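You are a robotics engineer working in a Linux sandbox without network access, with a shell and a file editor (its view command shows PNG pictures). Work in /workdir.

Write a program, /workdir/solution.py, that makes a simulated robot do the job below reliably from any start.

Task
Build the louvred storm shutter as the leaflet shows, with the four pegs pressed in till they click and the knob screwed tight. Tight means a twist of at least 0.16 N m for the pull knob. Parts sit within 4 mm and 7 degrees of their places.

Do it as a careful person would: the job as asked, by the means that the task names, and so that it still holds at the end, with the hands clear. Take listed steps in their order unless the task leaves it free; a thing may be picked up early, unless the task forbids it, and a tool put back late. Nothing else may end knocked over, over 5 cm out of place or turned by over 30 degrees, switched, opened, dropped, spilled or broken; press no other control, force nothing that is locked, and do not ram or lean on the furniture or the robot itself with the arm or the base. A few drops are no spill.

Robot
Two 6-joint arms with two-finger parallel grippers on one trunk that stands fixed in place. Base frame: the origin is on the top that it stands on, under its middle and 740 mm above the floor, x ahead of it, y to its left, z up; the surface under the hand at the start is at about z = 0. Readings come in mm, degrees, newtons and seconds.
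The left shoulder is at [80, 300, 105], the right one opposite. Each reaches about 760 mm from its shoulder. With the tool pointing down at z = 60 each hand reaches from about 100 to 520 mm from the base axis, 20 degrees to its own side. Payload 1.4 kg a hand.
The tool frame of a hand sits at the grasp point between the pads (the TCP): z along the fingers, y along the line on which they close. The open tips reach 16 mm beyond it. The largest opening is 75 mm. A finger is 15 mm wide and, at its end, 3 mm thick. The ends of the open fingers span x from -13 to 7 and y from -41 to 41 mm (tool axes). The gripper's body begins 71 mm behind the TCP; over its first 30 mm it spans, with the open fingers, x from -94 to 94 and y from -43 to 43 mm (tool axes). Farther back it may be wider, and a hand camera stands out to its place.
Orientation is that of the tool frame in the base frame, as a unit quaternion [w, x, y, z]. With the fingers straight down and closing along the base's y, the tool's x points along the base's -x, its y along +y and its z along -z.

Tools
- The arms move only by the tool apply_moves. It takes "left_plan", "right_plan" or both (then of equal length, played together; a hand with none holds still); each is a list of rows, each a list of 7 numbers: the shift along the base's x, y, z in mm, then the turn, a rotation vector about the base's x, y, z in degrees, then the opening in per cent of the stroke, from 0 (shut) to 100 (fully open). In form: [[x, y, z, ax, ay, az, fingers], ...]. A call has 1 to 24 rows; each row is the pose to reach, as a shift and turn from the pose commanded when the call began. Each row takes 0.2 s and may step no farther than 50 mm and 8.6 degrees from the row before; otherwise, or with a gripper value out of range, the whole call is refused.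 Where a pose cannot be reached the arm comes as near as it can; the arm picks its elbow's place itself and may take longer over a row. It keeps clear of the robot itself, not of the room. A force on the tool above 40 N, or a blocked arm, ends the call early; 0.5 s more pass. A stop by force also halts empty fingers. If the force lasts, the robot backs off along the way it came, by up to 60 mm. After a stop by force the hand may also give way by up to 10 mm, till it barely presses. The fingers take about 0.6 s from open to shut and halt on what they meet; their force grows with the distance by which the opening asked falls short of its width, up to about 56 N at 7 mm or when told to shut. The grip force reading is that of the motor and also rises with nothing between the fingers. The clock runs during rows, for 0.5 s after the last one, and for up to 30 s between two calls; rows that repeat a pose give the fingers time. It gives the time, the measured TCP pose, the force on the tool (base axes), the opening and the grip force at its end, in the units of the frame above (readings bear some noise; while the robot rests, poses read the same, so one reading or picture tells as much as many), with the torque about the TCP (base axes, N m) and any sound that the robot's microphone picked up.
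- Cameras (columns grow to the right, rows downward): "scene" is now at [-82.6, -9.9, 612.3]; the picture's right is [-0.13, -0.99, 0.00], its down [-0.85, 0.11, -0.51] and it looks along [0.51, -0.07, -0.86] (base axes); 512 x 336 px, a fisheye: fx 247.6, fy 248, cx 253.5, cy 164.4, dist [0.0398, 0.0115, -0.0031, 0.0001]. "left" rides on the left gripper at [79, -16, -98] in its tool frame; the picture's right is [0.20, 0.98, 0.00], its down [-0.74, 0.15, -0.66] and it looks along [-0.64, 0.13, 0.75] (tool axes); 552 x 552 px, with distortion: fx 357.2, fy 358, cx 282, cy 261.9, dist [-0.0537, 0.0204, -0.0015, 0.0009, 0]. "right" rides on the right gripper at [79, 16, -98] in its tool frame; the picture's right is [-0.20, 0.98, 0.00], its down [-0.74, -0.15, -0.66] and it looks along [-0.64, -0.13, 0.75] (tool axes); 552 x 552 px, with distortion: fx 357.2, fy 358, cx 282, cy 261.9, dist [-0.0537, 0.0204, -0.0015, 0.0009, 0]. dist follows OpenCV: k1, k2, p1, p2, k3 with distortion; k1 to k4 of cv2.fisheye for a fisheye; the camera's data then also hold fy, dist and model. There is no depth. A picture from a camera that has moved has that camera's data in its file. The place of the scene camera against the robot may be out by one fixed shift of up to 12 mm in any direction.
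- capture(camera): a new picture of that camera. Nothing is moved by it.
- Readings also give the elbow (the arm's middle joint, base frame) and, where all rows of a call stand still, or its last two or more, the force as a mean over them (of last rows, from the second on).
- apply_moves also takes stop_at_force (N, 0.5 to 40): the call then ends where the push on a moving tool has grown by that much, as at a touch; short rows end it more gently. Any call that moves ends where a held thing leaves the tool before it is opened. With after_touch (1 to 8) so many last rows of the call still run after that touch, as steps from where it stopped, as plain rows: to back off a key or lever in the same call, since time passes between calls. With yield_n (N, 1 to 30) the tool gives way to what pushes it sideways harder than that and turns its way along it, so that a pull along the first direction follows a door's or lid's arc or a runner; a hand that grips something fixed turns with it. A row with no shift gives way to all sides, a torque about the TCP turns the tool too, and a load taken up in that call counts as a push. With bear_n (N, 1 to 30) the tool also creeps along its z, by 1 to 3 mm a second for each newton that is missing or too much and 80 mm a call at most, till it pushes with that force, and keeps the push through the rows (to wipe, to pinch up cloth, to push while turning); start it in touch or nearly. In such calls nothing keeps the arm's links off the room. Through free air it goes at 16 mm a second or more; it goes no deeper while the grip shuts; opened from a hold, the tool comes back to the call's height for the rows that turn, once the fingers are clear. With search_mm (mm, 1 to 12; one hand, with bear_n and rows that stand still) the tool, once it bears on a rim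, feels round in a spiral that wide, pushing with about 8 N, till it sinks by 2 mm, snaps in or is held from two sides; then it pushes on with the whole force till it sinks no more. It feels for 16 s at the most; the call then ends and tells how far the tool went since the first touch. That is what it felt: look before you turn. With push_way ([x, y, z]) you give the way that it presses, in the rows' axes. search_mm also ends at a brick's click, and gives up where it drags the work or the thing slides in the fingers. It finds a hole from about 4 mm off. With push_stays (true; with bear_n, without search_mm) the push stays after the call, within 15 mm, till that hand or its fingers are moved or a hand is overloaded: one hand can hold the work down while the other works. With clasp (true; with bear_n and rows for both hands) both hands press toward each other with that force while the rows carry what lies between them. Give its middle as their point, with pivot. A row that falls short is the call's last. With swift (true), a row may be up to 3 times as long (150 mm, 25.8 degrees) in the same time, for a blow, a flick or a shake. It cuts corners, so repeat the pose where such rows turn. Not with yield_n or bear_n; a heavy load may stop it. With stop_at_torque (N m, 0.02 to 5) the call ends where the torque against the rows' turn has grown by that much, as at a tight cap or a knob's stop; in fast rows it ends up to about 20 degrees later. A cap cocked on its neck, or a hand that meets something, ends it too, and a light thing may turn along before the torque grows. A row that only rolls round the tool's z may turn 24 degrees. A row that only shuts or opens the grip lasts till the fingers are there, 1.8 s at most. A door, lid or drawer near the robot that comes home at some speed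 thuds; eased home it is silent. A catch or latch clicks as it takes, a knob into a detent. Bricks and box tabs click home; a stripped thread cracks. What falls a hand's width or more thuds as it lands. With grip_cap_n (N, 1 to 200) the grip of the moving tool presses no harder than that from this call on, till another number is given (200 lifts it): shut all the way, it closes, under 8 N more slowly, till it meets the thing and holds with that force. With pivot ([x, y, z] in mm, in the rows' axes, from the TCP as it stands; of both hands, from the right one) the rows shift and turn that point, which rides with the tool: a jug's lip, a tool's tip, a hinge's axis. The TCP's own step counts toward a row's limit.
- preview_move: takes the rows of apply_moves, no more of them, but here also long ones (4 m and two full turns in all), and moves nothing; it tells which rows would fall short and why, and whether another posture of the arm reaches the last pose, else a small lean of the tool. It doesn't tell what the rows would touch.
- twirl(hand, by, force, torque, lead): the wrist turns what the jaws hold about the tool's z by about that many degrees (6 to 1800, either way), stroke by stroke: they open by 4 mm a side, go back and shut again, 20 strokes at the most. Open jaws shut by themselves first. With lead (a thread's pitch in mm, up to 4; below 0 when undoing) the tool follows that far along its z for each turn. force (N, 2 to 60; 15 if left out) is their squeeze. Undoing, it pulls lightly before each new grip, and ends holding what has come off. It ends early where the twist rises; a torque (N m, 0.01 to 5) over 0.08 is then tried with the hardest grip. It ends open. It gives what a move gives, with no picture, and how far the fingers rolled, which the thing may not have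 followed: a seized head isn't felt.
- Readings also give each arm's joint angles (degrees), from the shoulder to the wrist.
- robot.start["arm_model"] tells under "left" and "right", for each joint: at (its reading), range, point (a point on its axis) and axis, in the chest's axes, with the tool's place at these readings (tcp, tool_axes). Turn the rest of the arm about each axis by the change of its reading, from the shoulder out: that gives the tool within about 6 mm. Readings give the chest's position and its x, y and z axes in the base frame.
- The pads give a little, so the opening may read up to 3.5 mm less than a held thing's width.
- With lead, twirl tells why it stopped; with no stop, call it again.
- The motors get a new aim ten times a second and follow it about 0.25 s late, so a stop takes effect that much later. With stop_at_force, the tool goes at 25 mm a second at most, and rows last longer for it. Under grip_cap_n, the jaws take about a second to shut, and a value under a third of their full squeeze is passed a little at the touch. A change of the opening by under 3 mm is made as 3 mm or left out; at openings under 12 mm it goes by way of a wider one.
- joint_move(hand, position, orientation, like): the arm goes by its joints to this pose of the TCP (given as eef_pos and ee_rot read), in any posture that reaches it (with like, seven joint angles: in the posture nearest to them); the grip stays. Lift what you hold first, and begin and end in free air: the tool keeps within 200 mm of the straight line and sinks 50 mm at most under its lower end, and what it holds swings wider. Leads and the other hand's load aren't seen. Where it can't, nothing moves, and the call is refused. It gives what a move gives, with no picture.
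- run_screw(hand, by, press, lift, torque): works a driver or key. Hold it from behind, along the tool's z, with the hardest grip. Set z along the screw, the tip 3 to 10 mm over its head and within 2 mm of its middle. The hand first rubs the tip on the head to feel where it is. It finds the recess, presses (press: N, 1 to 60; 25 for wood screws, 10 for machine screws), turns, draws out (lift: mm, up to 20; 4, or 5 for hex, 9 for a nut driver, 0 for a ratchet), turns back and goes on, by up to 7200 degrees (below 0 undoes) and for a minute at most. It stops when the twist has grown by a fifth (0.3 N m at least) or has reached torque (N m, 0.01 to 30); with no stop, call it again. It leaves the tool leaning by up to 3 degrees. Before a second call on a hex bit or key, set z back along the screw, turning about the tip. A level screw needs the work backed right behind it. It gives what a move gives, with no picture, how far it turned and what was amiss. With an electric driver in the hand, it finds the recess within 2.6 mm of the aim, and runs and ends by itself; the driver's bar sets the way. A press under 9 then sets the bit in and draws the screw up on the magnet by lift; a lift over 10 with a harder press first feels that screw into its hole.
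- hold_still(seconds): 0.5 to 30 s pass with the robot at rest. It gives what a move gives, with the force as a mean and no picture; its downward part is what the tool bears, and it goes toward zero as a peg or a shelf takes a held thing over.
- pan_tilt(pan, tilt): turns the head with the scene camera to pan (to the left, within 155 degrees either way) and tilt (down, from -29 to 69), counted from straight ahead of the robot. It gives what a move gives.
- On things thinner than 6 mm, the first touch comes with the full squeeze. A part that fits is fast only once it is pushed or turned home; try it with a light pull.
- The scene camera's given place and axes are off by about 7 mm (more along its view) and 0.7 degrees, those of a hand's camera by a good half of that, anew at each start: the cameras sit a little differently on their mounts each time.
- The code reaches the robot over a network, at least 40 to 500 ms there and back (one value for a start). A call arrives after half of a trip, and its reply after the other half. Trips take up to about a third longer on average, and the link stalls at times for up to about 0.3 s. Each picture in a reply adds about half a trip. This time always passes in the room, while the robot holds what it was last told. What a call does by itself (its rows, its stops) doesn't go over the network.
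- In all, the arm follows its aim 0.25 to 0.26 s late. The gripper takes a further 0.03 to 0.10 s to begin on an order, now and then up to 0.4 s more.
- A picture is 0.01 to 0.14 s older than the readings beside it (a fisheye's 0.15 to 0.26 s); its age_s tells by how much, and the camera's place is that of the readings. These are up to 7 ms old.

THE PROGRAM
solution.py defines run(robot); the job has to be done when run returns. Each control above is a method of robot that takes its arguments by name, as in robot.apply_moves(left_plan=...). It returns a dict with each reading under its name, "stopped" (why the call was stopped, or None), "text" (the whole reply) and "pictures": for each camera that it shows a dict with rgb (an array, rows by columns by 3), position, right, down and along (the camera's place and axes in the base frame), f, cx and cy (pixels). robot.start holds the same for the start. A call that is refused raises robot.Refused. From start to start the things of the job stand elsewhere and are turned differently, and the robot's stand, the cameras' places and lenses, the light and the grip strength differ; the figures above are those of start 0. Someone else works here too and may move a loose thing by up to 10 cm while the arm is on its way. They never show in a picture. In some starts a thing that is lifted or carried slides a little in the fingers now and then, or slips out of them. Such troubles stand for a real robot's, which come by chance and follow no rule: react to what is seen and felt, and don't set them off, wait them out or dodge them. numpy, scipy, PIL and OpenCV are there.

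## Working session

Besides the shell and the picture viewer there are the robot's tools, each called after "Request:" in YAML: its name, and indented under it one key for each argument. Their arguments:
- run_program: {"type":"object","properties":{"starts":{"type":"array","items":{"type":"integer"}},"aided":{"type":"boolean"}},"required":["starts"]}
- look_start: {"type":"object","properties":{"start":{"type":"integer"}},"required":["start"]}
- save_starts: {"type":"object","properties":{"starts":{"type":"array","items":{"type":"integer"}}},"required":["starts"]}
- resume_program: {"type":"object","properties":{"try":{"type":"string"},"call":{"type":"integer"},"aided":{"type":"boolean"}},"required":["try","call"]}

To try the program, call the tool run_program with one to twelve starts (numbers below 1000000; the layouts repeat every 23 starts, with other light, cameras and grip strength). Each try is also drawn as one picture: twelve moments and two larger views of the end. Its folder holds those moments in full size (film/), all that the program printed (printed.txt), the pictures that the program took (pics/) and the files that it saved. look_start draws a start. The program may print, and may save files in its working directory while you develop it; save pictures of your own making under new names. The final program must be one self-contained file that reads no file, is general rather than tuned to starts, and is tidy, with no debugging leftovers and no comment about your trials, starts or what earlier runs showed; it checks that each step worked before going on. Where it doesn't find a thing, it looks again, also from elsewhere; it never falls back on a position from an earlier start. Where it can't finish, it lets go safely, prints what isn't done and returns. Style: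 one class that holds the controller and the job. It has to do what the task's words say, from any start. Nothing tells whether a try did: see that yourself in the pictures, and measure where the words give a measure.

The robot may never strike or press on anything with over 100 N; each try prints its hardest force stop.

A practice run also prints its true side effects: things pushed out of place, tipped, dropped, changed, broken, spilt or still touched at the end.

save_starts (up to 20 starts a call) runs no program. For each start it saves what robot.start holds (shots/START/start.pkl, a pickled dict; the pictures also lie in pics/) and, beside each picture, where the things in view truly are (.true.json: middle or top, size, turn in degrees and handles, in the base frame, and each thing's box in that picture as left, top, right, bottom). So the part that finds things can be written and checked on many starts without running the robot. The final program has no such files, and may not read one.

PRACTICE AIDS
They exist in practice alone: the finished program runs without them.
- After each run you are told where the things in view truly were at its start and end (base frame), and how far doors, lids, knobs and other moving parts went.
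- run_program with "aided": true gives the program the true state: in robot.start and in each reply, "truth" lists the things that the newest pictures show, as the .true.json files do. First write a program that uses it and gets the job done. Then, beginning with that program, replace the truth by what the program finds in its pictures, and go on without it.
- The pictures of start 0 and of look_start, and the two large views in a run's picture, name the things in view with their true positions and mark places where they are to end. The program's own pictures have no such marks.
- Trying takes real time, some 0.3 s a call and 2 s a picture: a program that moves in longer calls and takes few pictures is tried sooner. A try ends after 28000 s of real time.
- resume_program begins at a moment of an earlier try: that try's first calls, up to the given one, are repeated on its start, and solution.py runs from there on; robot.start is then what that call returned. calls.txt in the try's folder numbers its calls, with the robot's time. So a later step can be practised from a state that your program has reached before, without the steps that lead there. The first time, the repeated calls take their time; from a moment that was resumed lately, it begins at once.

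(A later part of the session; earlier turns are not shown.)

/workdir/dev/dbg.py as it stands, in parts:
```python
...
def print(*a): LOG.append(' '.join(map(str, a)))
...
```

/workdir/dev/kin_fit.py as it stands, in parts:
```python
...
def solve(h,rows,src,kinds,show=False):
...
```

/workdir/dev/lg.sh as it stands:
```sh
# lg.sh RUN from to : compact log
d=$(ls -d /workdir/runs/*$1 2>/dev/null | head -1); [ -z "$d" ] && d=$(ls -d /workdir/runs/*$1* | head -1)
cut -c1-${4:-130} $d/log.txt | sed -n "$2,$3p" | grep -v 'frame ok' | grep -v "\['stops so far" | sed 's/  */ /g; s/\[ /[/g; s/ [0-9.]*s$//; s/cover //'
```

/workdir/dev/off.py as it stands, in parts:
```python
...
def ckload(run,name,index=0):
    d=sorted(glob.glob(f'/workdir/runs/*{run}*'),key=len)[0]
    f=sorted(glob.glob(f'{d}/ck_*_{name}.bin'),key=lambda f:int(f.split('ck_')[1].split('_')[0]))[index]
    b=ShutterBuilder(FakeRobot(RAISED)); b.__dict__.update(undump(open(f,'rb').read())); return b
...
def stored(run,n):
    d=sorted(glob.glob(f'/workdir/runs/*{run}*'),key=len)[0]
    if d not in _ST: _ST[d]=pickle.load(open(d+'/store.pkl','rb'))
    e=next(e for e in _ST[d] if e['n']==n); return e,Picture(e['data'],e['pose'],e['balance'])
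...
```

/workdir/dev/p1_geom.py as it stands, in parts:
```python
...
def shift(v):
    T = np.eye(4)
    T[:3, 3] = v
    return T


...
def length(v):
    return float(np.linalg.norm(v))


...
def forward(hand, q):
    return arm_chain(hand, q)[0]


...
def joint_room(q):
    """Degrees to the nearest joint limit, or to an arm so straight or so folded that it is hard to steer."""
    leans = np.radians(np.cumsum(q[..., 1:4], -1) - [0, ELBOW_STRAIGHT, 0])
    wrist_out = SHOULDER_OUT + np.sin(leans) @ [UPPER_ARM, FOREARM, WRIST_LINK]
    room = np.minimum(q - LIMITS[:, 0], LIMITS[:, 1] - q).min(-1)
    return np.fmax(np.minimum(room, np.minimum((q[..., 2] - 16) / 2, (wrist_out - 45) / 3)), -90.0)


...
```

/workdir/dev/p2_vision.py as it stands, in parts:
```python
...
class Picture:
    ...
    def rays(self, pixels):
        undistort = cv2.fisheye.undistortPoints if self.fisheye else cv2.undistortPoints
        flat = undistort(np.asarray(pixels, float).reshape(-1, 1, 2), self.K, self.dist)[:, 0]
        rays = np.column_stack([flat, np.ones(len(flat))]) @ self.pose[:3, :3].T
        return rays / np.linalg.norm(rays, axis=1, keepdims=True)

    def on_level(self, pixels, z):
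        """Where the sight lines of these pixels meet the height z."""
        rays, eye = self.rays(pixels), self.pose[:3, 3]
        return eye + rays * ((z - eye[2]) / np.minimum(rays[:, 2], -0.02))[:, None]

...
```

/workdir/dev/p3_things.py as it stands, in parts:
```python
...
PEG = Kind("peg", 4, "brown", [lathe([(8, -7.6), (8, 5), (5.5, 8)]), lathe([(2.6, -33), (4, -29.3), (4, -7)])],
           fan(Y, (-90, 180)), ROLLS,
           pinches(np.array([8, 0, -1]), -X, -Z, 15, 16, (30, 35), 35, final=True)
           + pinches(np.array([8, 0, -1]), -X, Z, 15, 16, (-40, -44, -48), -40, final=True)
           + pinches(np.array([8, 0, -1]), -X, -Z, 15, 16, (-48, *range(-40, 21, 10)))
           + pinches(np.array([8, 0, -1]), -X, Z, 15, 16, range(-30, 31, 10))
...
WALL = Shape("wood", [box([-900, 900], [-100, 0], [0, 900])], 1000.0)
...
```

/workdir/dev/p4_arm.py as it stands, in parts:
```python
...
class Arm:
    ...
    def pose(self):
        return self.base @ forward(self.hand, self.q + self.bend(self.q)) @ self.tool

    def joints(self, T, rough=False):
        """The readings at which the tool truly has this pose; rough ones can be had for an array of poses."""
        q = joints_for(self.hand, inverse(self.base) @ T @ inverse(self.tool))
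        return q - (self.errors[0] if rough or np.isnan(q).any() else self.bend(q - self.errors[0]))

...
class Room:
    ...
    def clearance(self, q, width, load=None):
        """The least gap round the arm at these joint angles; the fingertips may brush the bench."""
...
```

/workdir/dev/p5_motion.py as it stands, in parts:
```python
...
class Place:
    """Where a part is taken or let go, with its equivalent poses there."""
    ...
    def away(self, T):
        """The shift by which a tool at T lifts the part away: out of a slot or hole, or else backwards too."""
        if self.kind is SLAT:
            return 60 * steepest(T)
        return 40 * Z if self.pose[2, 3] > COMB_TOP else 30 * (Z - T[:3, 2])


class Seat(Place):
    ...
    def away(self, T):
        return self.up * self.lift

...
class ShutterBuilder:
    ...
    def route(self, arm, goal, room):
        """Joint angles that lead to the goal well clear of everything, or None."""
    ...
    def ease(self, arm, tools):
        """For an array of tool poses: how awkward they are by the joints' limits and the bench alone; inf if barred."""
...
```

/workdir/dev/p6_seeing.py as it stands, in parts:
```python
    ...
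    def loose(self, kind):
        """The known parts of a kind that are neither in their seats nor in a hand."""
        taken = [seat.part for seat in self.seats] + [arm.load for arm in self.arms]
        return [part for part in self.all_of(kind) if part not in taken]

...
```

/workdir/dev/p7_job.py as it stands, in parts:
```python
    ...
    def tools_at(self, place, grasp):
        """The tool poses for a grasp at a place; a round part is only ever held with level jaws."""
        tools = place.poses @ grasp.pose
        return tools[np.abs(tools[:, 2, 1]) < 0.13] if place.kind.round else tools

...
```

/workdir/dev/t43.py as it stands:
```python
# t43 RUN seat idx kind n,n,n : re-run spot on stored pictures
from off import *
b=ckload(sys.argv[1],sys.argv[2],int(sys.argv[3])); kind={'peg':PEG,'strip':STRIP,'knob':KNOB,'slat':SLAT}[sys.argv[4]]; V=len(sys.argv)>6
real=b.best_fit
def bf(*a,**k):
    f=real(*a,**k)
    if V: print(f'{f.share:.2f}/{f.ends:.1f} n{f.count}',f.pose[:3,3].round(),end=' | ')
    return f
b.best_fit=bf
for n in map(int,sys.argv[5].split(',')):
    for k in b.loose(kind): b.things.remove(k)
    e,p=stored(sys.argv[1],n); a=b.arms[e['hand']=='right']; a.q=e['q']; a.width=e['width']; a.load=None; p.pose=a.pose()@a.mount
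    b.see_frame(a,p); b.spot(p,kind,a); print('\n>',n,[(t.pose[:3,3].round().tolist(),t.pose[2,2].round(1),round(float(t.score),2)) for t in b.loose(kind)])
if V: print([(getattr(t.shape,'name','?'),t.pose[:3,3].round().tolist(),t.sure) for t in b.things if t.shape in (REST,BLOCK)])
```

```bash
cd /workdir/dev; cat p2_vision.py
```

```text
# ---------------------------------------------------------------- shapes and their fit to pictures

def box(x, y, z):
    return np.array(list(itertools.product(x, y, z)), float)


def prism(outline, x):
    return np.array([[a, y, z] for a in x for y, z in outline], float)


def lathe(profile, centre=(0, 0), sides=20):
    """The corners of a body turned about z; profile lists (radius, z)."""
    a = np.linspace(0, 2 * np.pi, sides, endpoint=False)
    grow = 2 / (1 + math.cos(math.pi / sides))
    return np.array([[centre[0] + r * grow * math.cos(t), centre[1] + r * grow * math.sin(t), z]
                     for r, z in profile for t in a])


class Shape:
    """A rigid thing of one colour: convex solids, their edges as points, and the rims of its holes."""

    def __init__(self, colour, solids, step=3.0, holes=(), enough=25):
        self.colour, self.solids, self.corners, self.enough = colour, solids, np.vstack(solids), enough
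        self.radius = np.linalg.norm(self.corners, axis=1).max()
        self.boxes = np.array([[corners.min(0), corners.max(0)] for corners in solids])
        faces, samples = [], []
        for corners in solids:
            hull = ConvexHull(corners)
            faces.append(np.unique(hull.equations.round(5), axis=0))
            for i, j in itertools.product(range(len(hull.simplices)), range(3)):
                k = hull.neighbors[i, j]
                n1, n2 = hull.equations[i, :3], hull.equations[k, :3]
                if k > i and n1 @ n2 < 0.999:
                    a, b = corners[np.delete(hull.simplices[i], j)]
                    count = max(1, round(length(b - a) / step))
                    samples += [[a + (b - a) * (n + 0.5) / count, unit(b - a), n1, n2] for n in range(count)]
        most = max(map(len, faces))
        self.planes = np.array([np.vstack([f] + [f[:1]] * (most - len(f))) for f in faces], np.float32)
        rims = []
        for centre, radius, up in holes:
            for t in np.linspace(0, 2 * np.pi, 16, endpoint=False):
                out = np.array([math.cos(t), math.sin(t), 0.0])
                rims.append([centre + radius * out, cross(Z, out), up * Z, -out])
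        self.points, self.tangents, self.left, self.right = np.array(samples + rims).transpose(1, 0, 2)
        self.rim = np.arange(len(self.points)) >= len(samples)

    def hit(self, T, origin, rays, margin=0.0):
        """For each ray: how far it goes till it meets the shape at pose T, and the normal there."""
        normals = self.planes[..., :3] @ T[:3, :3].T.astype(np.float32)
        outside = (self.planes[..., :3] @ apply(inverse(T), origin) + self.planes[..., 3] - margin).astype(np.float32)
        slope = np.einsum("sfk,mk->sfm", normals, rays.astype(np.float32), optimize=True)
        slope[np.abs(slope) < 1e-7] = 1e-7
        reach = -outside[..., None] / slope
        entry = np.where(slope < 0, reach, -np.inf)
        near, far = entry.max(1), np.where(slope > 0, reach, np.inf).min(1)
        near[(near > far) | (near < 0)] = np.inf
        solid, each = near.argmin(0), np.arange(len(rays))
        return near[solid, each], normals[solid, entry[solid, :, each].argmax(1)]

    def footprint(self, T, cell):
        """A filter for maps seen from above that answers to the shape at T, and to nothing round it."""
        half = int(np.linalg.norm(apply(T, self.corners)[:, :2], axis=1).max() / cell) + 8
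        inside = np.zeros((2 * half + 1, 2 * half + 1), np.uint8)
        for solid in self.solids:
            outline = np.round((apply(T, solid)[:, 1::-1] / cell + half) * 16).astype(np.int32)
            cv2.fillConvexPoly(inside, cv2.convexHull(outline), 1, shift=4)
        ring = cv2.dilate(inside, np.ones((13, 13))) - cv2.dilate(inside, np.ones((7, 7)))
        return (inside / inside.sum() - ring / ring.sum()).astype(np.float32)


class Picture:
    """A camera's picture, balanced by the bench's colour, with the camera's lens and pose."""

    def __init__(self, data, pose, balance=None):
        self.pose, self.fisheye = pose, data["model"] == "fisheye"
        self.K = np.array([[data["f"], 0, data["cx"]], [0, data["fy"], data["cy"]], [0, 0, 1.0]])
        self.dist = np.asarray(data["dist"], float)
        self.rgb = cv2.GaussianBlur(data["rgb"].astype(np.float32), (0, 0), 0.6)
        self.size = np.array(self.rgb.shape[1::-1])
        log = np.log(self.rgb + 4)
        red, blue = log[..., 0] - log[..., 1], log[..., 2] - log[..., 1]
        if balance is None:
            bench = (red > 0.15) & (red < 0.55) & (blue < -0.25) & (blue > -0.75)
            balance = (0, 0, 4.7)
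            if bench.any():
                balance = np.median(red[bench]) - 0.3, np.median(blue[bench]) + 0.39, np.median(log[bench, 1])
        self.balance, self.wood = balance, unit(np.exp([0.3 + balance[0], 0, balance[1] - 0.39]))
        self.red, self.blue, self.light = red - balance[0], blue - balance[1], log[..., 1]
        self.masks = {}

    def mask(self, colour):
        """How surely each pixel has this colour, from 0 to 1."""
        if colour not in self.masks:
            def over(value, threshold, width):
                return np.clip((value - threshold) / width + 0.5, 0, 1)
            red, blue = self.red, self.blue
            if colour == "teal":
                mask = over(-red, 0.36, 0.3)
            elif colour == "yellow":
                mask = over(-blue, 0.72, 0.25)
            elif colour in ("brown", "dark brown"):
                mask = over(red + 0.77 * blue, 0.075, 0.09) * over(red, 0.14, 0.1)
                if self.fisheye or colour == "dark brown":
                    dark = over(self.balance[2] - self.light, 1.0, 0.3)
                    mask = np.maximum(mask, dark * over(red, 0.3, 0.12) * over(blue, -0.75, 0.2))
            elif colour == "wood":
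                mask = over(-np.abs(red - 0.27), -0.17, 0.06) * over(-np.abs(blue + 0.4), -0.16, 0.06)
            elif colour == "pale":
                wood = self.mask("wood")
                usual = cv2.blur(self.light * wood, (101, 101)) / (cv2.blur(wood, (101, 101)) + 1e-4)
                mask = over(self.light - usual - 2 * (red - 0.3), 0.22, 0.35) * wood
            elif colour == "bright":
                mask = self.mask("white") * over(self.light - cv2.blur(self.light, (9, 9)), 0.1, 0.25)
            elif colour == "white":
                mask = over(blue, -0.27, 0.14) * over(red, -0.16, 0.15) * over(-red, -0.2, 0.12)
            else:
                mask = over(-self.light, -4.55, 0.3) * over(blue, -0.3, 0.15) * over(red, -0.25, 0.15)
            self.masks[colour] = mask.astype(np.float32)
        return self.masks[colour]

    def project(self, points):
        """Pixels of points given in the base frame; far outside the picture for what it cannot show."""
        p = apply(inverse(self.pose), points)
        ahead = np.maximum(p[..., 2], 1e-3)
        x, y = p[..., 0] / ahead, p[..., 1] / ahead
        r2, k = x * x + y * y + 1e-12, self.dist
        if self.fisheye:
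            t = np.arctan(np.sqrt(r2))
            scale = t * (1 + k[0] * t ** 2 + k[1] * t ** 4 + k[2] * t ** 6 + k[3] * t ** 8) / np.sqrt(r2)
            x, y = x * scale, y * scale
        else:
            r2 = np.minimum(r2, 2.0)
            scale = 1 + k[0] * r2 + k[1] * r2 ** 2 + k[4] * r2 ** 3
            near = r2 < 2.0
            x, y = (x * scale + near * (2 * k[2] * x * y + k[3] * (r2 + 2 * x * x)),
                    y * scale + near * (2 * k[3] * x * y + k[2] * (r2 + 2 * y * y)))
        return np.stack([self.K[0, 0] * x + self.K[0, 2], self.K[1, 1] * y + self.K[1, 2]], -1)

    def rays(self, pixels):
        undistort = cv2.fisheye.undistortPoints if self.fisheye else cv2.undistortPoints
        flat = undistort(np.asarray(pixels, float).reshape(-1, 1, 2), self.K, self.dist)[:, 0]
        rays = np.column_stack([flat, np.ones(len(flat))]) @ self.pose[:3, :3].T
        return rays / np.linalg.norm(rays, axis=1, keepdims=True)

    def on_level(self, pixels, z):
        """Where the sight lines of these pixels meet the height z."""
        rays, eye = self.rays(pixels), self.pose[:3, 3]
        return eye + rays * ((z - eye[2]) / np.minimum(rays[:, 2], -0.02))[:, None]

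    def shows(self, pixels, border=3):
        return ((pixels >= border) & (pixels <= self.size - 1 - border)).all(-1)

    def sample(self, image, pixels):
        pixels = np.clip(pixels, -9, 9999).astype(np.float32)
        return cv2.remap(image, pixels[..., 0], pixels[..., 1], cv2.INTER_LINEAR, borderMode=cv2.BORDER_REPLICATE)

    def hidden(self, points, others, slack=1.0, margin=0.0):
        """Which points lie behind one of the others, a list of (shape, pose), grown by the margin."""
        eye = self.pose[:3, 3]
        depth = np.linalg.norm(points - eye, axis=1)
        covered = np.zeros(len(points), bool)
        for shape, T in others if len(points) else ():
            covered |= shape.hit(T, eye, (points - eye) / depth[:, None], margin)[0] < depth - slack
        return covered

    def edges(self, shape, T, others):
        """The edge points of the shape at T that can be seen: their indices and sides.

        The side is 1 or -1 for a point of the outline (which way the shape lies), and 0 for a crease.
        """
        eye = self.pose[:3, 3]
        points = apply(T, shape.points)
        depth = np.linalg.norm(points - eye, axis=1)
        sight = (points - eye) / depth[:, None]
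        own = sight @ T[:3, :3]
        facing1, facing2 = (own * shape.left).sum(1), (own * shape.right).sum(1)
        sharp = (shape.left * shape.right).sum(1) < 0.6
        wanted = np.where(shape.rim, facing1 < -0.25, (facing1 * facing2 < 0) | (sharp & (facing1 < 0)))
        across = cross(sight, shape.tangents @ T[:3, :3].T)
        spread = np.linalg.norm(across, axis=1)
        index = np.flatnonzero(wanted & (spread > 0.15) & self.shows(self.project(points)))
        if not len(index):
            return index, index
        depth, points = depth[index], points[index]
        probes = sight[index] + np.array([-2.2, -0.4, 0.4, 2.2])[:, None, None] * (
            across[index] / spread[index, None] / self.K[0, 0])
        far, normal = shape.hit(T, eye, probes.reshape(-1, 3))
        far, normal = far.reshape(4, -1), normal.reshape(4, -1, 3)
        met = np.isfinite(far)
        seen = (far[1:3] > depth - 2.5).any(0) & (far[1:3] > depth - 6).all(0) & met[1:3].any(0)
        outline = (met[0] == met[1]) & (met[2] == met[3]) & (met[1] != met[2])
        far = np.minimum(far, 1e5)
        crease = met.all(0) & ((normal[1] * normal[2]).sum(1) < 0.7) & (
            (normal[0] * normal[1]).sum(1) > 0.9) & ((normal[2] * normal[3]).sum(1) > 0.9)
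        seen &= outline | (crease & (shape.colour != "dark")) | shape.rim[index]
        for other, U in others:
            near = other.hit(U, eye, probes[[0, 3]].reshape(-1, 3))[0].reshape(2, -1)
            seen &= (near > depth - 1.5).all(0)
            if other.colour == shape.colour:
                outline &= np.isinf(near).all(0)
        side = np.where(outline, np.where(met[2], 1, -1), 0)
        return index[seen], side[seen]

    def seek_edges(self, colour, pixels, across, side, reach):
        """Looks along each normal for the edge; gives its offset in pixels and how clear it is."""
        pitch = 0.5 if reach < 8 else 1.0
        wing = round(2 / pitch)
        offsets = np.arange(-round(reach / pitch) - wing - 1, round(reach / pitch) + wing + 2) * pitch
        line = pixels[:, None] + offsets[:, None] * across[:, None]
        along = across[:, None, ::-1] * [1, -1]
        rgb = sum(self.sample(self.rgb, line + along * k) for k in (-1.2, 0, 1.2)) / 3
        if colour == "brown":  # by hue rather than by brightness, which shadows change as much
            rgb = 4 * rgb - 3.45 * (rgb @ self.wood)[..., None] * self.wood
        slope, belongs = np.linalg.norm(rgb[:, wing + 1:1 - wing] - rgb[:, wing - 1:-wing - 1], axis=2) / (2 * pitch), 0
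        for shade in (colour, "dark brown") if colour == "brown" else (colour,):
            member = sum(self.sample(self.mask(shade), line + along * k) for k in (-1.2, 0, 1.2)) / 3
            before, after = member[:, :-2 * wing], member[:, 2 * wing:]
            belongs = np.maximum(belongs, np.where(side[:, None], side[:, None] * (after - before), 0.7 * np.maximum(before, after)))
        if reach < 6 and colour == "white":
            belongs = np.maximum(belongs, 0.4 * np.minimum(before, after))
        peak = (slope[:, 1:-1] >= slope[:, :-2]) & (slope[:, 1:-1] > slope[:, 2:])
        offsets = offsets[wing + 1:-wing - 1]
        clear = (belongs * slope ** 2 / (slope ** 2 + 30))[:, 1:-1] * peak
        clear *= self.shows(line[:, wing + 1:-wing - 1], 1)
        best, each = (clear * np.exp(-0.5 * (offsets / reach) ** 2)).argmax(1), np.arange(len(pixels))
        a, b, c = (slope[each, best + k] for k in range(3))
        between = np.clip(0.5 * (a - c) / np.minimum(a - 2 * b + c, -1e-6), -0.5, 0.5)
        return offsets[best] + between * pitch, clear[each, best]

    def normals(self, points, tangents):
        """Pixels of edge points and the edges' normals in the picture."""
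        pixels = self.project(points)
        run = self.project(points + 0.2 * tangents) - pixels
        run /= np.linalg.norm(run, axis=1, keepdims=True) + 1e-9
        return pixels, run[:, ::-1] * [-1, 1]

    def fit(self, shape, guess, doubt, others=(), reach=12.0, start=None):
        """Moves the shape onto the picture's edges; doubt is the covariance of the guess (see spread)."""
        T, trust = guess if start is None else start, np.linalg.inv(doubt)
        result = Fit(guess, np.zeros((6, 6)), np.zeros(1, bool), np.zeros(1, bool))
        reaches = [reach * 0.6 ** n for n in range(9) if reach * 0.6 ** n > 3] + [3.0, 2.0]
        seen_at = None
        for reach in reaches:
            if seen_at is None or np.abs(self.project(apply(T, shape.points[index])) - seen_at).max() > 2:
                index, side = self.edges(shape, T, others)
                if len(index) < 6:
                    return result
                seen_at = self.project(apply(T, shape.points[index]))
            use = (side != 0) | (reach < 6) | ((side != 0).sum() < 12)
            local, tangents = shape.points[index[use]], shape.tangents[index[use]] @ T[:3, :3].T
            pixels, across = self.normals(apply(T, local), tangents)
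            offset, clear = self.seek_edges(shape.colour, pixels, across, side[use], reach)
            found = pixels + across * offset[:, None]
            for scale in (0.5, 0.3, 0.2):
                points = apply(T, local)
                pixels = self.project(points)
                miss = ((found - pixels) * across).sum(1)
                rate = np.column_stack([((self.project(points + 0.1 * e) - pixels) * across).sum(1) * 10
                                        for e in np.eye(3)])
                J = np.hstack([rate, np.radians(cross(points - T[:3, 3], rate))])
                sigma = max(0.5, reach * scale)
                weight = clear * (clear > 0.12) / (1 + (miss / sigma) ** 2) ** 2 / sigma ** 2
                weight /= 2 + len(miss) / 60
                evidence = J.T @ (J * weight[:, None])
                T = nudged(T, np.linalg.solve(evidence + trust, J.T @ (weight * miss) + trust @ gap(T, guess)))
        good = (clear > 0.12) & (np.abs(miss) < max(1.2, 0.6 * np.median(np.linalg.norm(rate, axis=1))))
        result = Fit(T, evidence, good, np.abs(shape.tangents[index[use], 0]) < 0.7)
        result.marks = pixels, found, good, index[use], across
        return result


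class Fit:
    """A fitted pose, the inverse covariance that the picture lends it, and the edge points that agree.

    ends is their share among the edges that cross the shape's x axis, and so place a long part lengthwise.
    """

    def __init__(self, pose, evidence, good, crosswise):
        self.pose, self.evidence, self.count, self.share = pose, evidence, good.sum(), good.mean()
        self.ends = good[crosswise].sum() / max(crosswise.sum(), 8)

    def worth(self):
        return self.count * self.share
```

```bash
cd /workdir/dev; python - <<'E'
from off import *
e,p=stored('036_start59',169); print(p.on_level([[158,221],[551-200/.7,551-328/.7],[551-385/.7,551-318/.7]],0))
e,p=stored('036_start59',170); print(p.on_level([[551-(655-386)/.7,551-220/.7],[551-(490-386)/.7,551-328/.7]],0))
b=ckload('036_start59','peg4',0); part=b.loose(PEG)[0]; a=b.arms[1]; place=Place(PEG,part.pose)
room=b.room(a,[part])
for gi in (29,30,31,32,33,34,35,36,37,40):
    g=PEG.grasps[gi]
    for T in b.tools_at(place,g):
        if b.ease(a,T[None])[0]<np.inf:
            o=[]
            for aw in (np.zeros(3),place.away(T),-55*T[:3,2]):
                TT=shift(aw)@T; o.append((round(float(b.ease(a,TT[None])[0]),1),round(float(room.clearance(a.joints(TT,rough=True),g.opening)))))
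            print(gi,o)
E
python t43.py 036_start56 coverstrip2 1 strip 73,76 v
```

```text
[[ 525.59 -445.75    0.  ]
 [ 616.8  -452.92    0.  ]
 [ 535.42 -350.84    0.  ]]
[[ 516.04 -445.39    0.  ]
 [ 657.67 -511.38    0.  ]]
29 [(0.5, -23), (0.5, -6), (0.5, -9)]
29 [(1.4, -18), (1.9, -5), (1.0, -6)]
30 [(0.7, -23), (0.7, -3), (0.6, -8)]
31 [(0.6, -23), (0.6, -5), (0.5, -9)]
32 [(1.0, -20), (1.1, -5), (0.8, -6)]
33 [(0.7, -23), (0.7, -4), (0.6, -8)]
34 [(0.6, -25), (0.6, -4), (0.5, -10)]
35 [(1.0, -20), (1.1, -6), (0.8, -6)]
36 [(0.7, -23), (0.7, -4), (0.6, -8)]
37 [(0.6, -24), (0.6, -5), (0.5, -9)]
40 [(0.5, -23), (0.5, -4), (0.4, -9)]
40 [(0.9, -22), (1.1, -3), (0.8, -6)]
0.99/1.0 n198 [320. 241.   1.] | 0.65/0.3 n231 [466. -87.   3.] | 0.56/0.0 n200 [459. -91.  13.] | 0.66/0.3 n234 [466. -91.   4.] | 0.57/0.0 n202 [ 457. -101.   17.] | 0.49/0.1 n152 [ 431. -145.   54.] | 0.49/0.0 n149 [ 431. -149.   56.] | 0.61/0.1 n215 [464. -75.   3.] | 0.57/0.1 n203 [458. -81.  13.] | 0.60/0.1 n214 [464. -78.   4.] | 0.56/0.1 n198 [456. -93.  16.] | 0.49/0.3 n164 [ 430. -130.   54.] | 0.48/0.3 n160 [ 430. -131.   54.] | 0.67/0.3 n236 [466. -93.   3.] | 0.58/0.1 n206 [459. -99.  13.] | 0.63/0.3 n223 [ 464. -101.    7.] | 0.60/0.3 n204 [ 457. -120.   19.] | 0.50/0.0 n146 [ 432. -156.   55.] | 0.51/0.0 n148 [ 432. -158.   56.] | 0.66/0.3 n235 [466. -93.   3.] | 
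> 73 [([466.0, -93.0, 6.0], np.float64(1.0), 0.95)]
1.00/1.0 n78 [315. 242.  -1.] | 0.55/0.6 n186 [ 469. -111.    7.] | 0.57/0.2 n185 [ 467. -113.    8.] | 0.61/0.7 n200 [ 463. -114.   12.] | 0.61/0.3 n195 [ 456. -116.   17.] | 0.37/0.0 n101 [ 408. -108.   53.] | 0.44/0.0 n123 [ 411. -108.   50.] | 0.56/0.5 n189 [ 471. -109.    5.] | 0.58/0.2 n190 [ 466. -110.    8.] | 0.52/0.2 n173 [ 458. -107.   15.] | 0.56/0.2 n181 [ 452. -103.   19.] | 0.36/0.0 n101 [407. -99.  53.] | 0.43/0.0 n124 [410. -99.  50.] | 0.54/0.2 n178 [ 473. -121.    5.] | 0.61/0.2 n189 [ 466. -123.    9.] | 0.56/0.7 n179 [ 458. -117.   16.] | 0.61/0.4 n182 [ 449. -122.   22.] | 0.38/0.0 n101 [ 409. -117.   53.] | 0.46/0.0 n124 [ 412. -117.   50.] | 0.62/0.7 n205 [ 463. -114.   12.] | 
> 76 [([463.0, -114.0, 12.0], np.float64(1.0), 0.85)]
[('peg block', [294.0, -142.0, 0.0], False), ('rest', [338.0, -32.0, 0.0], False)]
```

```bash
cd /workdir/dev; cat > tri.py <<'E'
from off import *
def tri(obs,k=.7):
    A=np.zeros((3,3));B=np.zeros(3);rs=[]
    for run,n,x,y in obs:
        e,p=stored(run,n); m=[m for m in e['meas']]; 
        if m: p.pose=m[-1]['cam']
        r=p.rays([[551-x/k,551-y/k]])[0]; P=np.eye(3)-np.outer(r,r); A+=P; B+=P@p.pose[:3,3]; rs.append((P,p.pose[:3,3]))
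    X_=np.linalg.solve(A,B); return X_.round(1),[round(length(P@(X_-o)),1) for P,o in rs],[o.round() for _,o in rs]
E
python - <<'E'
from tri import *
print(tri([('036_start59',169,275,231),('036_start59',170,655-386,220)]))
R='036_start56'
print(tri([(R,71,980-772,279),(R,72,217,579-330),(R,73,679-386,636-330)]))
print(tri([(R,71,930-772,104),(R,72,159,413-330),(R,73,484-386,525-330),(R,76,860-772,514-330)]))
E
grep -n "survey" /workdir/runs/036_start56/log.txt | cut -c1-330; sh lg.sh 036_start56 186 200 150
```

```text
(array([ 524.5, -445.5,   11.8]), [3.3, 3.3], [array([ 544., -482.,  192.]), array([ 613., -410.,  192.])])
(array([ 487.8, -249.3,   54.1]), [1.7, 6.3, 6.3], [array([ 481., -334.,  144.]), array([ 477., -326.,  110.]), array([ 356., -313.,  191.])])
(array([454.4,  42.3,  90.6]), [7.9, 2.5, 13.9, 17.2], [array([ 481., -334.,  144.]), array([ 477., -326.,  110.]), array([ 356., -313.,  191.]), array([240., -88., 192.])])
1:  survey [('?', [574.0, 247.0]), ('frame', [316.0, 242.0]), ('cover strip', [124.0, 18.0]), ('cover strip', [468.0, -118.0]), ('peg', [284.0, -232.0]), ('peg', [214.0, -20.0]), ('peg', [490.0, 126.0]), ('knob', [658.0, -6.0]), ('peg block', [294.0, -142.0]), ('rest', [338.0, -32.0]), ('rack of slats', [260.0, 612.0])]
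181:  survey [('?', [574.0, 247.0]), ('frame', [316.0, 242.0]), ('cover strip', [124.0, 18.0]), ('cover strip', [468.0, -118.0]), ('peg', [284.0, -232.0]), ('peg', [214.0, -20.0]), ('peg', [490.0, 126.0]), ('knob', [658.0, -6.0]), ('peg block', [294.0, -142.0]), ('rest', [338.0, -32.0]), ('peg', [308.0, 298.0])]
280:  survey [('?', [574.0, 247.0]), ('frame', [316.0, 242.0]), ('peg', [284.0, -232.0]), ('peg', [490.0, 126.0]), ('knob', [658.0, -6.0]), ('peg block', [294.0, -142.0]), ('rest', [338.0, -32.0]), ('peg', [308.0, 298.0]), ('cover strip', [406.0, 242.0]), ('peg', [213.0, -19.0]), ('cover strip', [230.0, 243.0])]
554:  survey [('?', [574.0, 247.0]), ('frame', [316.0, 242.0]), ('knob', [658.0, -6.0]), ('peg block', [294.0, -142.0]), ('rest', [338.0, -32.0]), ('cover strip', [406.0, 239.0]), ('peg', [406.0, 377.0]), ('cover strip', [230.0, 240.0]), ('peg', [225.0, 106.0]), ('peg', [406.0, 105.0]), ('peg', [226.0, 377.0])]
 #62 r strip ok n226 0.65/0.4 x15 d [1. -5.4 -2.2 0.8 0.6 -0.1]
 look_at [124. 18. 6.] strip
 forget strip [124. 18. 6.]
 forget peg [214. -20. 8.]
 #63 l strip ok n242 1.00/1.0 x1 d [-1. 0.6 1.3 1.1 -0.6 0.7]
 #63 l peg ok n82 0.84/0.9 x1 d [-0.6 0.6 -0.1 -1.6 1.4 3.7]
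 plan @[125. 23.]>L2>@[405. 241.] t512
 #64 l strip ok n201 0.97/1.0 x1 d [2.7 1.2 -1.4 -0.2 -0.4 0.2]
 #65 l strip ok n191 0.95/0.9 x1 d [-1. 0. 0.5 -0.2 -0.1 -0.2]
 #66 l strip* ok n162 0.95/1.0 x1 d [-0.5 -0.5 -0.8 -0.3 0.3 -0.1]
 plan @[125. 29.]>Lh>@[405. 241.] t534
 #67 l strip* ok n142 0.84/1.0 x1 d [-0. 0.3 0.3 0.1 -0. 0. ]
 miss 22.2 [-0.02 0.1 -21.82 -0.12 -0.05 0.39]
```

```bash
cd /workdir/dev; cat ms.py; sed -i 's/551-y\/k/551-80-y\/k/' tri.py; python - <<'E'
from tri import *
print(tri([('036_start59',169,275,231),('036_start59',170,655-386,220)]))
R='036_start56'
print(tri([(R,71,980-772,279),(R,72,217,579-330),(R,73,679-386,636-330)]))
print(tri([(R,71,930-772,104),(R,72,159,413-330),(R,73,484-386,525-330),(R,76,860-772,514-330)]))
E
```

```text
# ms.py cols scale RUN:n,n RUN:n ... : overlay sheet over several runs
import sys,glob,cv2,numpy as np
cols,k=int(sys.argv[1]),float(sys.argv[2]); ims=[]
for a in sys.argv[3:]:
    r,ns=a.split(':'); run=sorted(glob.glob(f'/workdir/runs/*{r}*'),key=len)[0]
    for n in ns.split(','):
        im=cv2.imread(f'{run}/d{int(n):03d}.jpg')
        if im.shape[0]==552: im=im[80:]
        im=cv2.resize(im,None,fx=k,fy=k,interpolation=cv2.INTER_AREA); cv2.putText(im,f'{r[-2:]}:{n}',(4,14),0,.5,(0,255,255),1); ims.append(im)
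H=max(i.shape[0] for i in ims);W=max(i.shape[1] for i in ims)
ims=[cv2.copyMakeBorder(i,0,H-i.shape[0],0,W-i.shape[1],0) for i in ims]
while len(ims)%cols: ims.append(ims[0]*0)
cv2.imwrite('/workdir/v/a.png',np.vstack([np.hstack(ims[i:i+cols]) for i in range(0,len(ims),cols)]))
(array([ 559.6, -425.1,    3.6]), [0.3, 0.3], [array([ 544., -482.,  192.]), array([ 613., -410.,  192.])])
(array([ 485. , -251.2,   14.3]), [1.0, 1.5, 0.6], [array([ 481., -334.,  144.]), array([ 477., -326.,  110.]), array([ 356., -313.,  191.])])
(array([443.6,  19.8,  22.5]), [2.0, 3.2, 1.2, 0.7], [array([ 481., -334.,  144.]), array([ 477., -326.,  110.]), array([ 356., -313.,  191.]), array([240., -88., 192.])])
```

```bash
cd /workdir/dev; f(){ sh lg.sh $1 $2 $3 150 | awk '/balks/{n++;next}{if(n)print "  (balks x" n ")"; n=0; print}'; }; f 036_start58 425 475; echo; f 036_start58 560 600; echo; f 036_start58 700 722
```

```text
  (balks x37)
 plan @[563. -254.]>R25>@[468. -200.]>R1>@[413. 169.] t960
 route r t960 [-6. 18. 106. 20. 55. -37.] None
 route r t960 [-6. 18. 106. 20. 55. -37.] None
SETBACK the right arm finds no free way
peg 1 t1000 call736

  (balks x33)
 plan @[563. -254.]>R25>@[434. -216.]>R1>@[413. 169.] t1000
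 route r t1000 [-6. 18. 106. 20. 55. -37.] None
 route r t1000 [-6. 18. 106. 20. 55. -37.] None
SETBACK the right arm finds no free way
peg 1 t1000 call898

  (balks x1)
 plan @[578. -302.]>R34>@[450. -312.]>R1>@[413. 169.] t1000
 #112 r peg ok n72 0.84/0.9 x1 d [-2.5 -0.3 -1.5 -1.4 -2.1 -0.2]
 #113 r peg ok n76 0.87/0.9 x1 d [0. -0.6 0.1 0.6 1.2 -0.1]
 #114 r peg* ok n62 0.81/0.9 x3 d [0.6 -0.1 0.8 -0. -0.1 -0. ]
 plan @[552. -300.]>Rh>@[466. -320.]>R1>@[413. 169.] t1094
 #115 r peg* ok n70 0.95/1.0 x1 d [0.9 0. -0.4 -0. -0.1 -0. ]
 #116 r peg NO n56 0.64/0.7 x7 d [-0.8 -0.5 0.2 -0.2 3. -0.4]
 look_at [466. -321. 8.] peg
 #117 r frame NO n0 0.00/0.0 x1 d [0. 0. 0. 0. 0. 0.]
 forget peg [466. -321. 8.]
 #117 r peg block ok n99 0.77/0.4 x4 d [0.2 -1. -0. 0.1 0.1 -0.2]
 #117 r peg ok n61 0.69/0.7 x6 d [0.2 0.5 0.2 -0. 1.7 3. ]
  (balks x3)
 plan @[464. -322.]>R1>@[413. 169.] t1113
 #118 r peg ok n70 0.80/0.9 x7 d [-0.3 1.1 -0. -0.4 0.5 -0.3]
 #119 r peg ok n67 0.84/0.9 x1 d [-0.1 -1. 0.1 -0.2 0.1 0.3]
SETBACK something is in the way of the right hand
peg 1 t1132 call1084
 look_at [464. -321. 8.] peg
 #120 r frame NO n24 1.00/0.0 x1 d [-0. 0.3 0.2 0. -0. 0. ]
```

```bash
cd /workdir/dev; sed -n 455,464p /workdir/runs/036_start58/log.txt | cut -c1-120; awk '{t=substr($1,2)+0} t>1113 && t<1134' /workdir/runs/036_start58/moves.txt | cut -c1-170 | sed 's/  */ /g'; python - <<'E'
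from off import *
b=ckload('036_start58','peg1',1); a=b.arms[1]; print(a.q, a.opening, b.arms[0].q)
goal=np.array([-6,18,106,20,55,-37.]); a.opening=59
room=b.room(a,margin=20); print(room.clearance(goal,59), room.clearance(a.q,59), forward('right',goal)[:3,3])
print(b.route(a,goal,room))
E
```

```text
   balks r [1 0 0 0 0] [ -4. -25. 139.  41.  67. -37.]
   balks r [1 1 1 1 1] [-32. -13. 127.  48.  92.  19.]
   balks r [1 1 1 1 1] [-27. -31. 142.  37.  99.  22.]
   balks r [1 1 1 1 1] [-75.   9. 123.  62.  58.  63.]
   balks r [1 0 0 0 0] [   7.   -4.  120.   69.   69. -111.]
   balks r [1 1 1 1 1] [ -4.  -8. 137.   3.  77.  -6.]
   balks r [1 1 1 1 1] [ -3.  -8. 130.  19.  92.  10.]
  plan @[ 563. -254.]>R25>@[ 468. -200.]>R1>@[413. 169.] t960 9.4s
   route r t960 [ -6.  18. 106.  20.  55. -37.] None 1.9s
   route r t960 [ -6.  18. 106.  20.  55. -37.] None 1.6s
t1113.1 r rows26 q[-29.1 21.1 97.1 61.5 64.3 79.4] lead[-0.4 1.2 -1.1 0.8 -1.1 0.5] p[ 428.6 -369.7 78.3] F[-5.2, 3.3, -0.6] w58.8 
t1126.0 r rows44 q[ 19.9 43.5 70.6 80. 118. -55. ] lead[ 0.4 1.5 -0.7 0.6 1.2 -0.5] p[ 467.7 -284.6 65.4] F[-7.7, -3.7, -1.2] w33.7 
t1128.3 r rows5 q[ 17.7 42.8 78.9 70.7 119.1 -57. ] lead[-0.4 -2. 0.5 -0.8 1.1 -0.6] p[ 465.9 -301.3 34.9] F[6.8, 4.1, -1.4] w33.7 
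t1130.3 r rows5 q[ 15.8 41.6 83.2 65.7 119.4 -59.8] lead[-0.6 -1. 1.2 -2. 1.4 -0.1] p[ 465.7 -315.3 24.1] F[7.5, 4.5, 1.2] w33.7 
t1132.4 r rows7 q[ 15.4 38.3 76.9 75.5 119.5 -60. ] lead[-0.3 -2.1 -0.7 0.7 1.3 -0.3] p[ 465.3 -317.6 74.4] F[0.5, 1.2, -3.5] w33.7 
[130.3  -9.2 111.2  81.9  99.1 -45. ] 59 [  0.2 -26.1  74.2  14.5  88.4  -0.3]
32.44359700155943 32.58175173085948 [ 507.6  -272.94   65.79]
None
```

```bash
cd /workdir/dev; sh lg.sh 036_start54 455 470 150 | grep -v balks; sh lg.sh 036_start59 328 342 150| grep -v balks; sh lg.sh 036_start55 472 486 150| grep -v balks; sh lg.sh 036_start47 478 491 150| grep -v balks
```

```text
 #139 r peg ok n71 0.80/0.9 x7 d [-1.3 -0.4 -0.1 -0.1 -4.1 -0.5]
 #140 r peg ok n60 0.75/0.8 x3 d [0.5 0.4 0.1 0.1 0.3 0.1]
 #141 r peg* ok n56 0.90/1.0 x1 d [-0.1 0.1 1.9 0.4 0. 0.1]
 plan @[427. -289.]>Rh>@[224. 283.] t1219
 #142 r peg* ok n54 0.83/0.9 x1 d [0.1 -0.1 0. 0.2 0.2 0. ]
 miss 17.0 [-1.95 -2.81 -16.52 -0.6 0.19 0.31]
SETBACK the peg does not line up
 miss 11.4 [-0.88 1.86 -11.1 0.65 0.24 0.3 ]
 #115 l peg* ok n57 0.81/0.9 x2 d [0. 0.1 0. -0.1 -0.1 -0. ]
 miss 3.1 [0.27 -2.24 1.83 -0.33 -0.31 -0.21]
 #116 l peg* ok n58 0.82/0.9 x1 d [-0.2 0.2 -0. -0.2 -0.1 -0. ]
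 miss 1.3 [0.57 -0.83 0.84 0.12 -0.03 -0. ]
 #117 l peg* ok n59 0.82/0.9 x1 d [0.2 -0.2 -0. 0.1 0.1 -0. ]
 #117 l frame NO n80 0.47/0.4 x2 d [0.9 0.1 0.5 -0. -0.1 0.1]
 miss 1.7 [-0.15 -1.25 0.97 -0.24 -0.23 -0.01]
 #118 l peg* ok n57 0.81/0.9 x1 d [0.1 -0.1 0. -0. -0. -0. ]
 #118 l frame NO n72 0.43/0.3 x2 d [1.1 -0. 0.8 -0.1 -0.1 0.1]
 miss 2.2 [-1.88 -0.01 -0.55 0.17 0.34 -0.3 ]
SETBACK the peg does not line up
 miss 3.0 [-1.54 -1.69 -1.51 -0.48 0.17 0.04]
 #146 r peg* NO n47 0.71/0.8 x4 d [0.2 0.5 -0.1 0.4 -0.1 -0. ]
 #146 r peg* NO n46 0.71/0.8 x15 d [0.3 0.6 0. 1.7 -0.6 -0.2]
 #146 r peg* ok n47 0.71/0.8 x4 d [0.2 0.5 -0.1 0.4 -0.1 -0. ]
 miss 4.4 [-3.42 -0.38 -2.14 -0.54 0.51 0.18]
 #147 r peg* NO n46 0.71/0.8 x4 d [0.1 0.3 -0. 0.2 0. 0. ]
 #147 r peg* ok n52 0.80/0.8 x15 d [0.2 0.6 -0.1 -0. 0.1 0.1]
 miss 3.2 [-2.13 -0.6 -1.9 -0.07 0.54 -0.03]
 #148 r peg* NO n46 0.71/0.8 x4 d [0.1 0.1 0.1 0.3 -0. 0. ]
 #148 r peg* ok n52 0.80/0.9 x15 d [0.2 0.4 -0.1 -0.8 0.4 0.3]
 miss 4.5 [-2.19 -1.56 -3.45 0.44 0.13 -0.37]
SETBACK the peg does not line up
 miss 13.9 [-0.65 0.8 -13.79 0.28 0.07 0.11]
 #156 r peg* ok n29 0.81/0.8 x1 d [-0. -0. 0.1 -0.1 0.1 0. ]
 miss 2.4 [-0.77 -1.74 -1.43 0.19 -0.13 -0.06]
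 #157 r peg* ok n30 0.81/0.8 x1 d [0. -0. -0.1 0. -0. 0. ]
 miss 2.2 [0.42 1.51 -1.36 0.39 0.16 0.02]
 #158 r peg* ok n30 0.81/0.8 x1 d [-0. 0. 0.1 -0. 0. -0. ]
 miss 2.7 [-0.75 2.26 -0.89 0.34 0.03 0.17]
 #159 r peg* ok n28 0.76/0.8 x4 d [0. 0.1 -0.3 0. -0. -0. ]
 miss 3.7 [0.72 -3.39 0.59 -0.29 -0.05 -0.2 ]
SETBACK the peg does not line up
```

```bash
cd /workdir/dev; m(){ awk -v a=$2 -v b=$3 '{t=substr($1,2)+0} t>a && t<b' /workdir/runs/036_start$1/moves.txt | cut -c1-150 | sed 's/  */ /g; s/\[ /[/g; s/ w[0-9.]* *$//'; }; m 54 1219 1236; sed -n 490,493p /workdir/runs/036_start47/log.txt | grep "^peg"; t=$(sed -n 492p /workdir/runs/036_start47/log.txt | sed 's/.* t\([0-9]*\) .*/\1/'); m 47 $((t-28)) $((t-1))
```

```text
t1229.0 l rows37 q[-70.3 -39.8 115.2 65.1 89.9 -0.3] lead[-0. -0.6 0.7 -1.1 1. 1. ] p[128.2 473.2 201.2] F[1.4, 1.0, 2.4]
peg 2 t1373 call833
t1345.3 r rows3 q[-53.2 32. 87.6 70.2 45.6 80.1] lead[-0.8 -1.8 0.6 1.3 -1.3 -1. ] p[386.6 -511.1 96.9] F[3.5, -4.1, -1.5]
t1346.3 r rows2 q[-53.5 31.9 87.8 70.2 45.5 80.1] lead[-0.7 -1.8 0.4 1.3 -1.2 -1. ] p[385.1 -512.1 96.9] F[3.8, -6.3, -1.3]
t1347.3 r rows2 q[-53.5 31.8 87.6 70.3 45.3 79.9] lead[-0.7 -1.7 -1.4 1.2 -1. -0.8] p[385.4 -512.1 98.4] F[0.8, 1.2, -4.0]
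t1348.5 r rows3 q[-53.6 31.8 87.3 70.1 45.4 80. ] lead[-0.6 -1.7 -1.1 -0.9 1.3 0.8] p[385.8 -513.8 99.5] F[1.0, -0.7, -2.2]
t1349.5 r rows2 q[-53.4 31.7 87.5 70.2 45.8 80.1] lead[0.2 -1.6 0.6 -1. 1.1 0.9] p[384.2 -514.4 98.7] F[3.4, -7.3, 0.1]
t1351.0 r rows3 q[-53.4 31.8 88.1 70. 45.7 80.3] lead[0.4 1.5 0.2 -0.8 -1.2 0.8] p[383.7 -512.8 96.8] F[-0.9, -0.6, 2.6]
t1352.0 r rows2 q[-53.3 31.8 88.1 70.2 45.6 80.4] lead[0.4 1.6 -1.8 1.2 -1.3 0.7] p[383.8 -511.8 96.7] F[-3.5, 5.1, -1.3]
t1353.0 r rows2 q[-53.3 32.1 87.7 70.2 45.4 80. ] lead[0.5 1.4 -1.7 1.2 -1.2 -0.7] p[384.8 -512.8 96.7] F[-3.8, 6.0, -0.5]
t1354.2 r rows3 q[-53.2 31.9 86.9 70.3 45.5 80.2] lead[0.4 -1.8 -1. 1.1 1.2 0.7] p[386.9 -514.7 100.2] F[-0.6, -0.3, -3.4]
t1355.2 r rows2 q[-53.2 31.9 86.9 70.2 45.5 80.1] lead[0.4 -1.9 1.1 -0.9 1.3 0.8] p[387. -514.9 100.5] F[2.6, -7.2, 0.4]
t1356.2 r rows2 q[-53.2 31.9 87.2 70.1 45.8 80.4] lead[0.4 -1.9 1.1 -1. 1.1 0.6] p[386.1 -514.5 98.6] F[1.8, -7.0, 0.8]
t1357.6 r rows3 q[-53.2 31.9 87.4 70.1 45.7 80.3] lead[0.5 -1.9 1.1 -1. -1.3 -0.9] p[385.5 -514.2 97.8] F[3.0, -6.1, -1.0]
t1358.6 r rows2 q[-53.2 31.8 87.6 70.1 45.3 80. ] lead[0.5 -1.9 1.1 -1. -1.1 -0.8] p[385.5 -513.1 98.6] F[3.1, -7.2, 0.5]
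t1359.8 r rows3 q[-53.1 31.4 88.6 69.6 45.4 80.1] lead[0.5 -1.5 0.1 -0.5 1.3 0.7] p[384.3 -510.4 97.3] F[2.6, -7.7, 0.5]
t1361.0 r rows3 q[-53.1 32.2 87.1 70.4 45.9 80.3] lead[0.5 1.1 -0.9 0.9 1. 0.6] p[385.9 -513.8 97.3] F[-4.0, 5.8, -0.9]
t1362.4 r rows4 q[-53. 32. 87.4 70.2 45.8 80. ] lead[0.4 -2. 1.2 -1. -1.3 -0.6] p[385.6 -512.6 96.8] F[2.3, -7.3, 0.5]
t1363.4 r rows2 q[-53.3 31.5 88.4 70. 45.4 80. ] lead[-0.5 -1.6 0.4 -0.9 -1.1 -0.6] p[384.4 -509.2 97.1] F[4.8, -5.8, -0.3]
t1364.9 r rows3 q[-53.4 31.6 88.1 70.2 45.5 80.1] lead[-0.7 1.5 -1.7 1. 1.1 -0.7] p[384.8 -510.5 98.5] F[-2.8, 7.6, -1.1]
t1366.2 r rows2 q[-53.5 31.7 87.7 70.3 45.5 80.1] lead[-0.6 1.6 -1.6 1. 1.3 -0.7] p[385.2 -512.1 99.3] F[-2.6, 7.6, -0.6]
t1367.2 r rows2 q[-53.6 31.7 87.7 70.2 45.5 80.1] lead[-0.5 1.7 -1.8 1.1 1.4 -0.7] p[385. -513. 99.2] F[-2.2, 6.4, -0.1]
t1368.1 r rows2 q[-53.2 31.9 87.2 70.3 45.9 80.1] lead[0.2 1.7 -1.4 1. 1.1 -0.7] p[385.5 -514.3 98.8] F[-2.7, 4.7, 0.4]
t1369.3 r rows3 q[-53.2 32.4 87.6 70.4 45.8 80.1] lead[0.4 1.2 0.8 0.9 -1.3 -0.7] p[384.4 -512.9 94.5] F[0.1, -0.7, 2.3]
t1370.7 r rows4 q[-53.1 31.6 88.2 70. 45.6 80. ] lead[0.4 -1.4 0.2 -0.7 -1.3 -0.6] p[384.1 -510.9 96.8] F[2.6, -6.1, -0.7]
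```

```bash
cd /workdir/dev; m(){ awk -v a=$2 -v b=$3 '{t=substr($1,2)+0} t>a && t<b' /workdir/runs/036_start$1/moves.txt | cut -c1-150 | sed 's/  */ /g; s/\[ /[/g; s/ w[0-9.]* *$//'; }; m 54 1230 1256; sed -n 471,478p /workdir/runs/036_start54/log.txt | cut -c1-100
```

```text
t1239.7 r rows46 q[65.6 52.2 39.6 44. 47.9 -40.8] lead[0.3 1.4 -0.8 -1. -1.1 -1.2] p[230.2 279. 123.7] F[-5.9, -11.9, -4.2]
t1241.6 r rows5 q[65.6 51.6 44.7 40.2 47.5 -41.2] lead[0.6 -2.9 1.6 -1.5 -0.7 -1. ] p[229.1 278.3 105. ] F[7.0, 12.4, 2.4]
t1242.8 r rows3 q[65.8 51. 45.5 40.5 48.1 -41.2] lead[0.4 -2.6 1.1 0.7 0.8 1. ] p[227.2 276.2 105. ] F[6.0, 12.3, 1.8]
t1244.0 r rows3 q[65.5 50.7 44.7 40.9 48. -40.9] lead[-0.1 -2.4 -0.3 0.3 -1. 0.9] p[226.8 276.9 111.6] F[-0.9, -0.9, -3.5]
t1245.8 r rows6 q[65.5 50.9 46.4 39.7 47.7 -41.2] lead[-0.4 1.7 0. -0.8 -0.9 -0.9] p[225.9 276. 103. ] F[-3.1, -3.8, 0.8]
t1247.0 r rows3 q[65.5 51.4 45.5 40.3 47.7 -41.2] lead[-0.5 1.3 -0.9 0.9 1. 1. ] p[225.9 276.7 102.4] F[-4.6, -7.5, -1.0]
t1248.5 r rows4 q[65.4 50.5 44.5 41.2 48.2 -41. ] lead[-0.4 -2. -0.1 0.1 0.7 0.9] p[227.8 276.2 114.1] F[4.9, 10.7, 1.1]
t1252.2 r rows11 q[74.4 34.7 72.1 15.1 89.2 -2.3] lead[0.5 -2.5 1.4 -1.6 1.2 0.9] p[224.7 275.4 123.6] F[3.1, 11.9, 2.2]
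t1254.2 r rows5 q[74.7 34.8 75.8 10.8 89.8 -2. ] lead[0.6 1.3 1. -1.1 0.9 0.6] p[222.8 275.9 109. ] F[1.0, -0.3, 3.6]
peg 3 t1248 call853
   balks r [0 1 1 1] [ 82.  41.  60.  28. 119.  22.]
  plan @[224. 283.]>Rh>@[224. 283.] t1248 0.1s
   balks r [0 1 1 1] [ 82.  41.  60.  28. 119.  22.]
   #143 r peg* ok n51 0.78/0.9 x4 d [-0.  -0.1  0.   0.1  0.   0. ] 0.1s
   #143 r frame ok n139 0.91/0.6 x1 d [ 0.6 -0.5  0.4  0.   0.  -0.1] 0.1s
  miss 15.7 [ -2.07   0.06 -15.46   0.2   -0.32  -0.03]
   #144 r peg* ok n52 0.81/1.0 x3 d [ 0.  -0.  -0.   0.2 -0.   0. ] 0.1s
```

```bash
cd /workdir/dev; python - <<'E'
from off import *
b=ckload('036_start58','peg1',1); a=b.arms[1]; a.opening=59
room=b.room(a,margin=20)
print([(getattr(t.shape,'name','?'),t.pose[:3,3].round().tolist()) for t in b.things if t.shape is WALL])
for post in ([-40,115,65],[-40,125,80],[-30,125,80],[-20,110,80],[-30,105,82],[-45,120,82],[-50,110,82],[-20,90,82]):
    print(post,[round(room.clearance(np.array([az,*post,90,roll]),59)) for roll in (0,-45) for az in (130,110,95,80,60,30)], round(float(joint_room(np.array([0,*post,90,0.]))),1))
for q in np.linspace(a.q,[130,-30,105,82,90,-45],6): print(round(room.clearance(q,59)),end=' ')
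E
```

```text
[('?', [-0.0, -674.0, -0.0])]
[-40, 115, 65] [51, 35, 39, 51, 51, 51, 53, 31, 36, 69, 75, 74] 23.0
[-40, 125, 80] [-2, -2, -2, -2, -2, -2, 20, 20, 20, 20, 20, 20] 8.0
[-30, 125, 80] [-2, -2, -2, -2, -2, -2, 20, 20, 20, 20, 20, 20] 8.0
[-20, 110, 80] [32, 14, 19, 32, 32, 32, 52, 8, 20, 59, 86, 86] 8.0
[-30, 105, 82] [41, 39, 41, 41, 41, 41, 70, 33, 37, 78, 88, 87] 6.0
[-45, 120, 82] [7, 7, 7, 7, 7, 7, 34, 34, 34, 34, 34, 34] 6.0
[-50, 110, 82] [30, 30, 30, 30, 30, 30, 63, 62, 63, 62, 60, 58] 0.2
[-20, 90, 82] [22, -5, -1, 46, 74, 74, 36, -8, 12, 43, 97, 97] 6.0
33 38 44 52 60 70 
```

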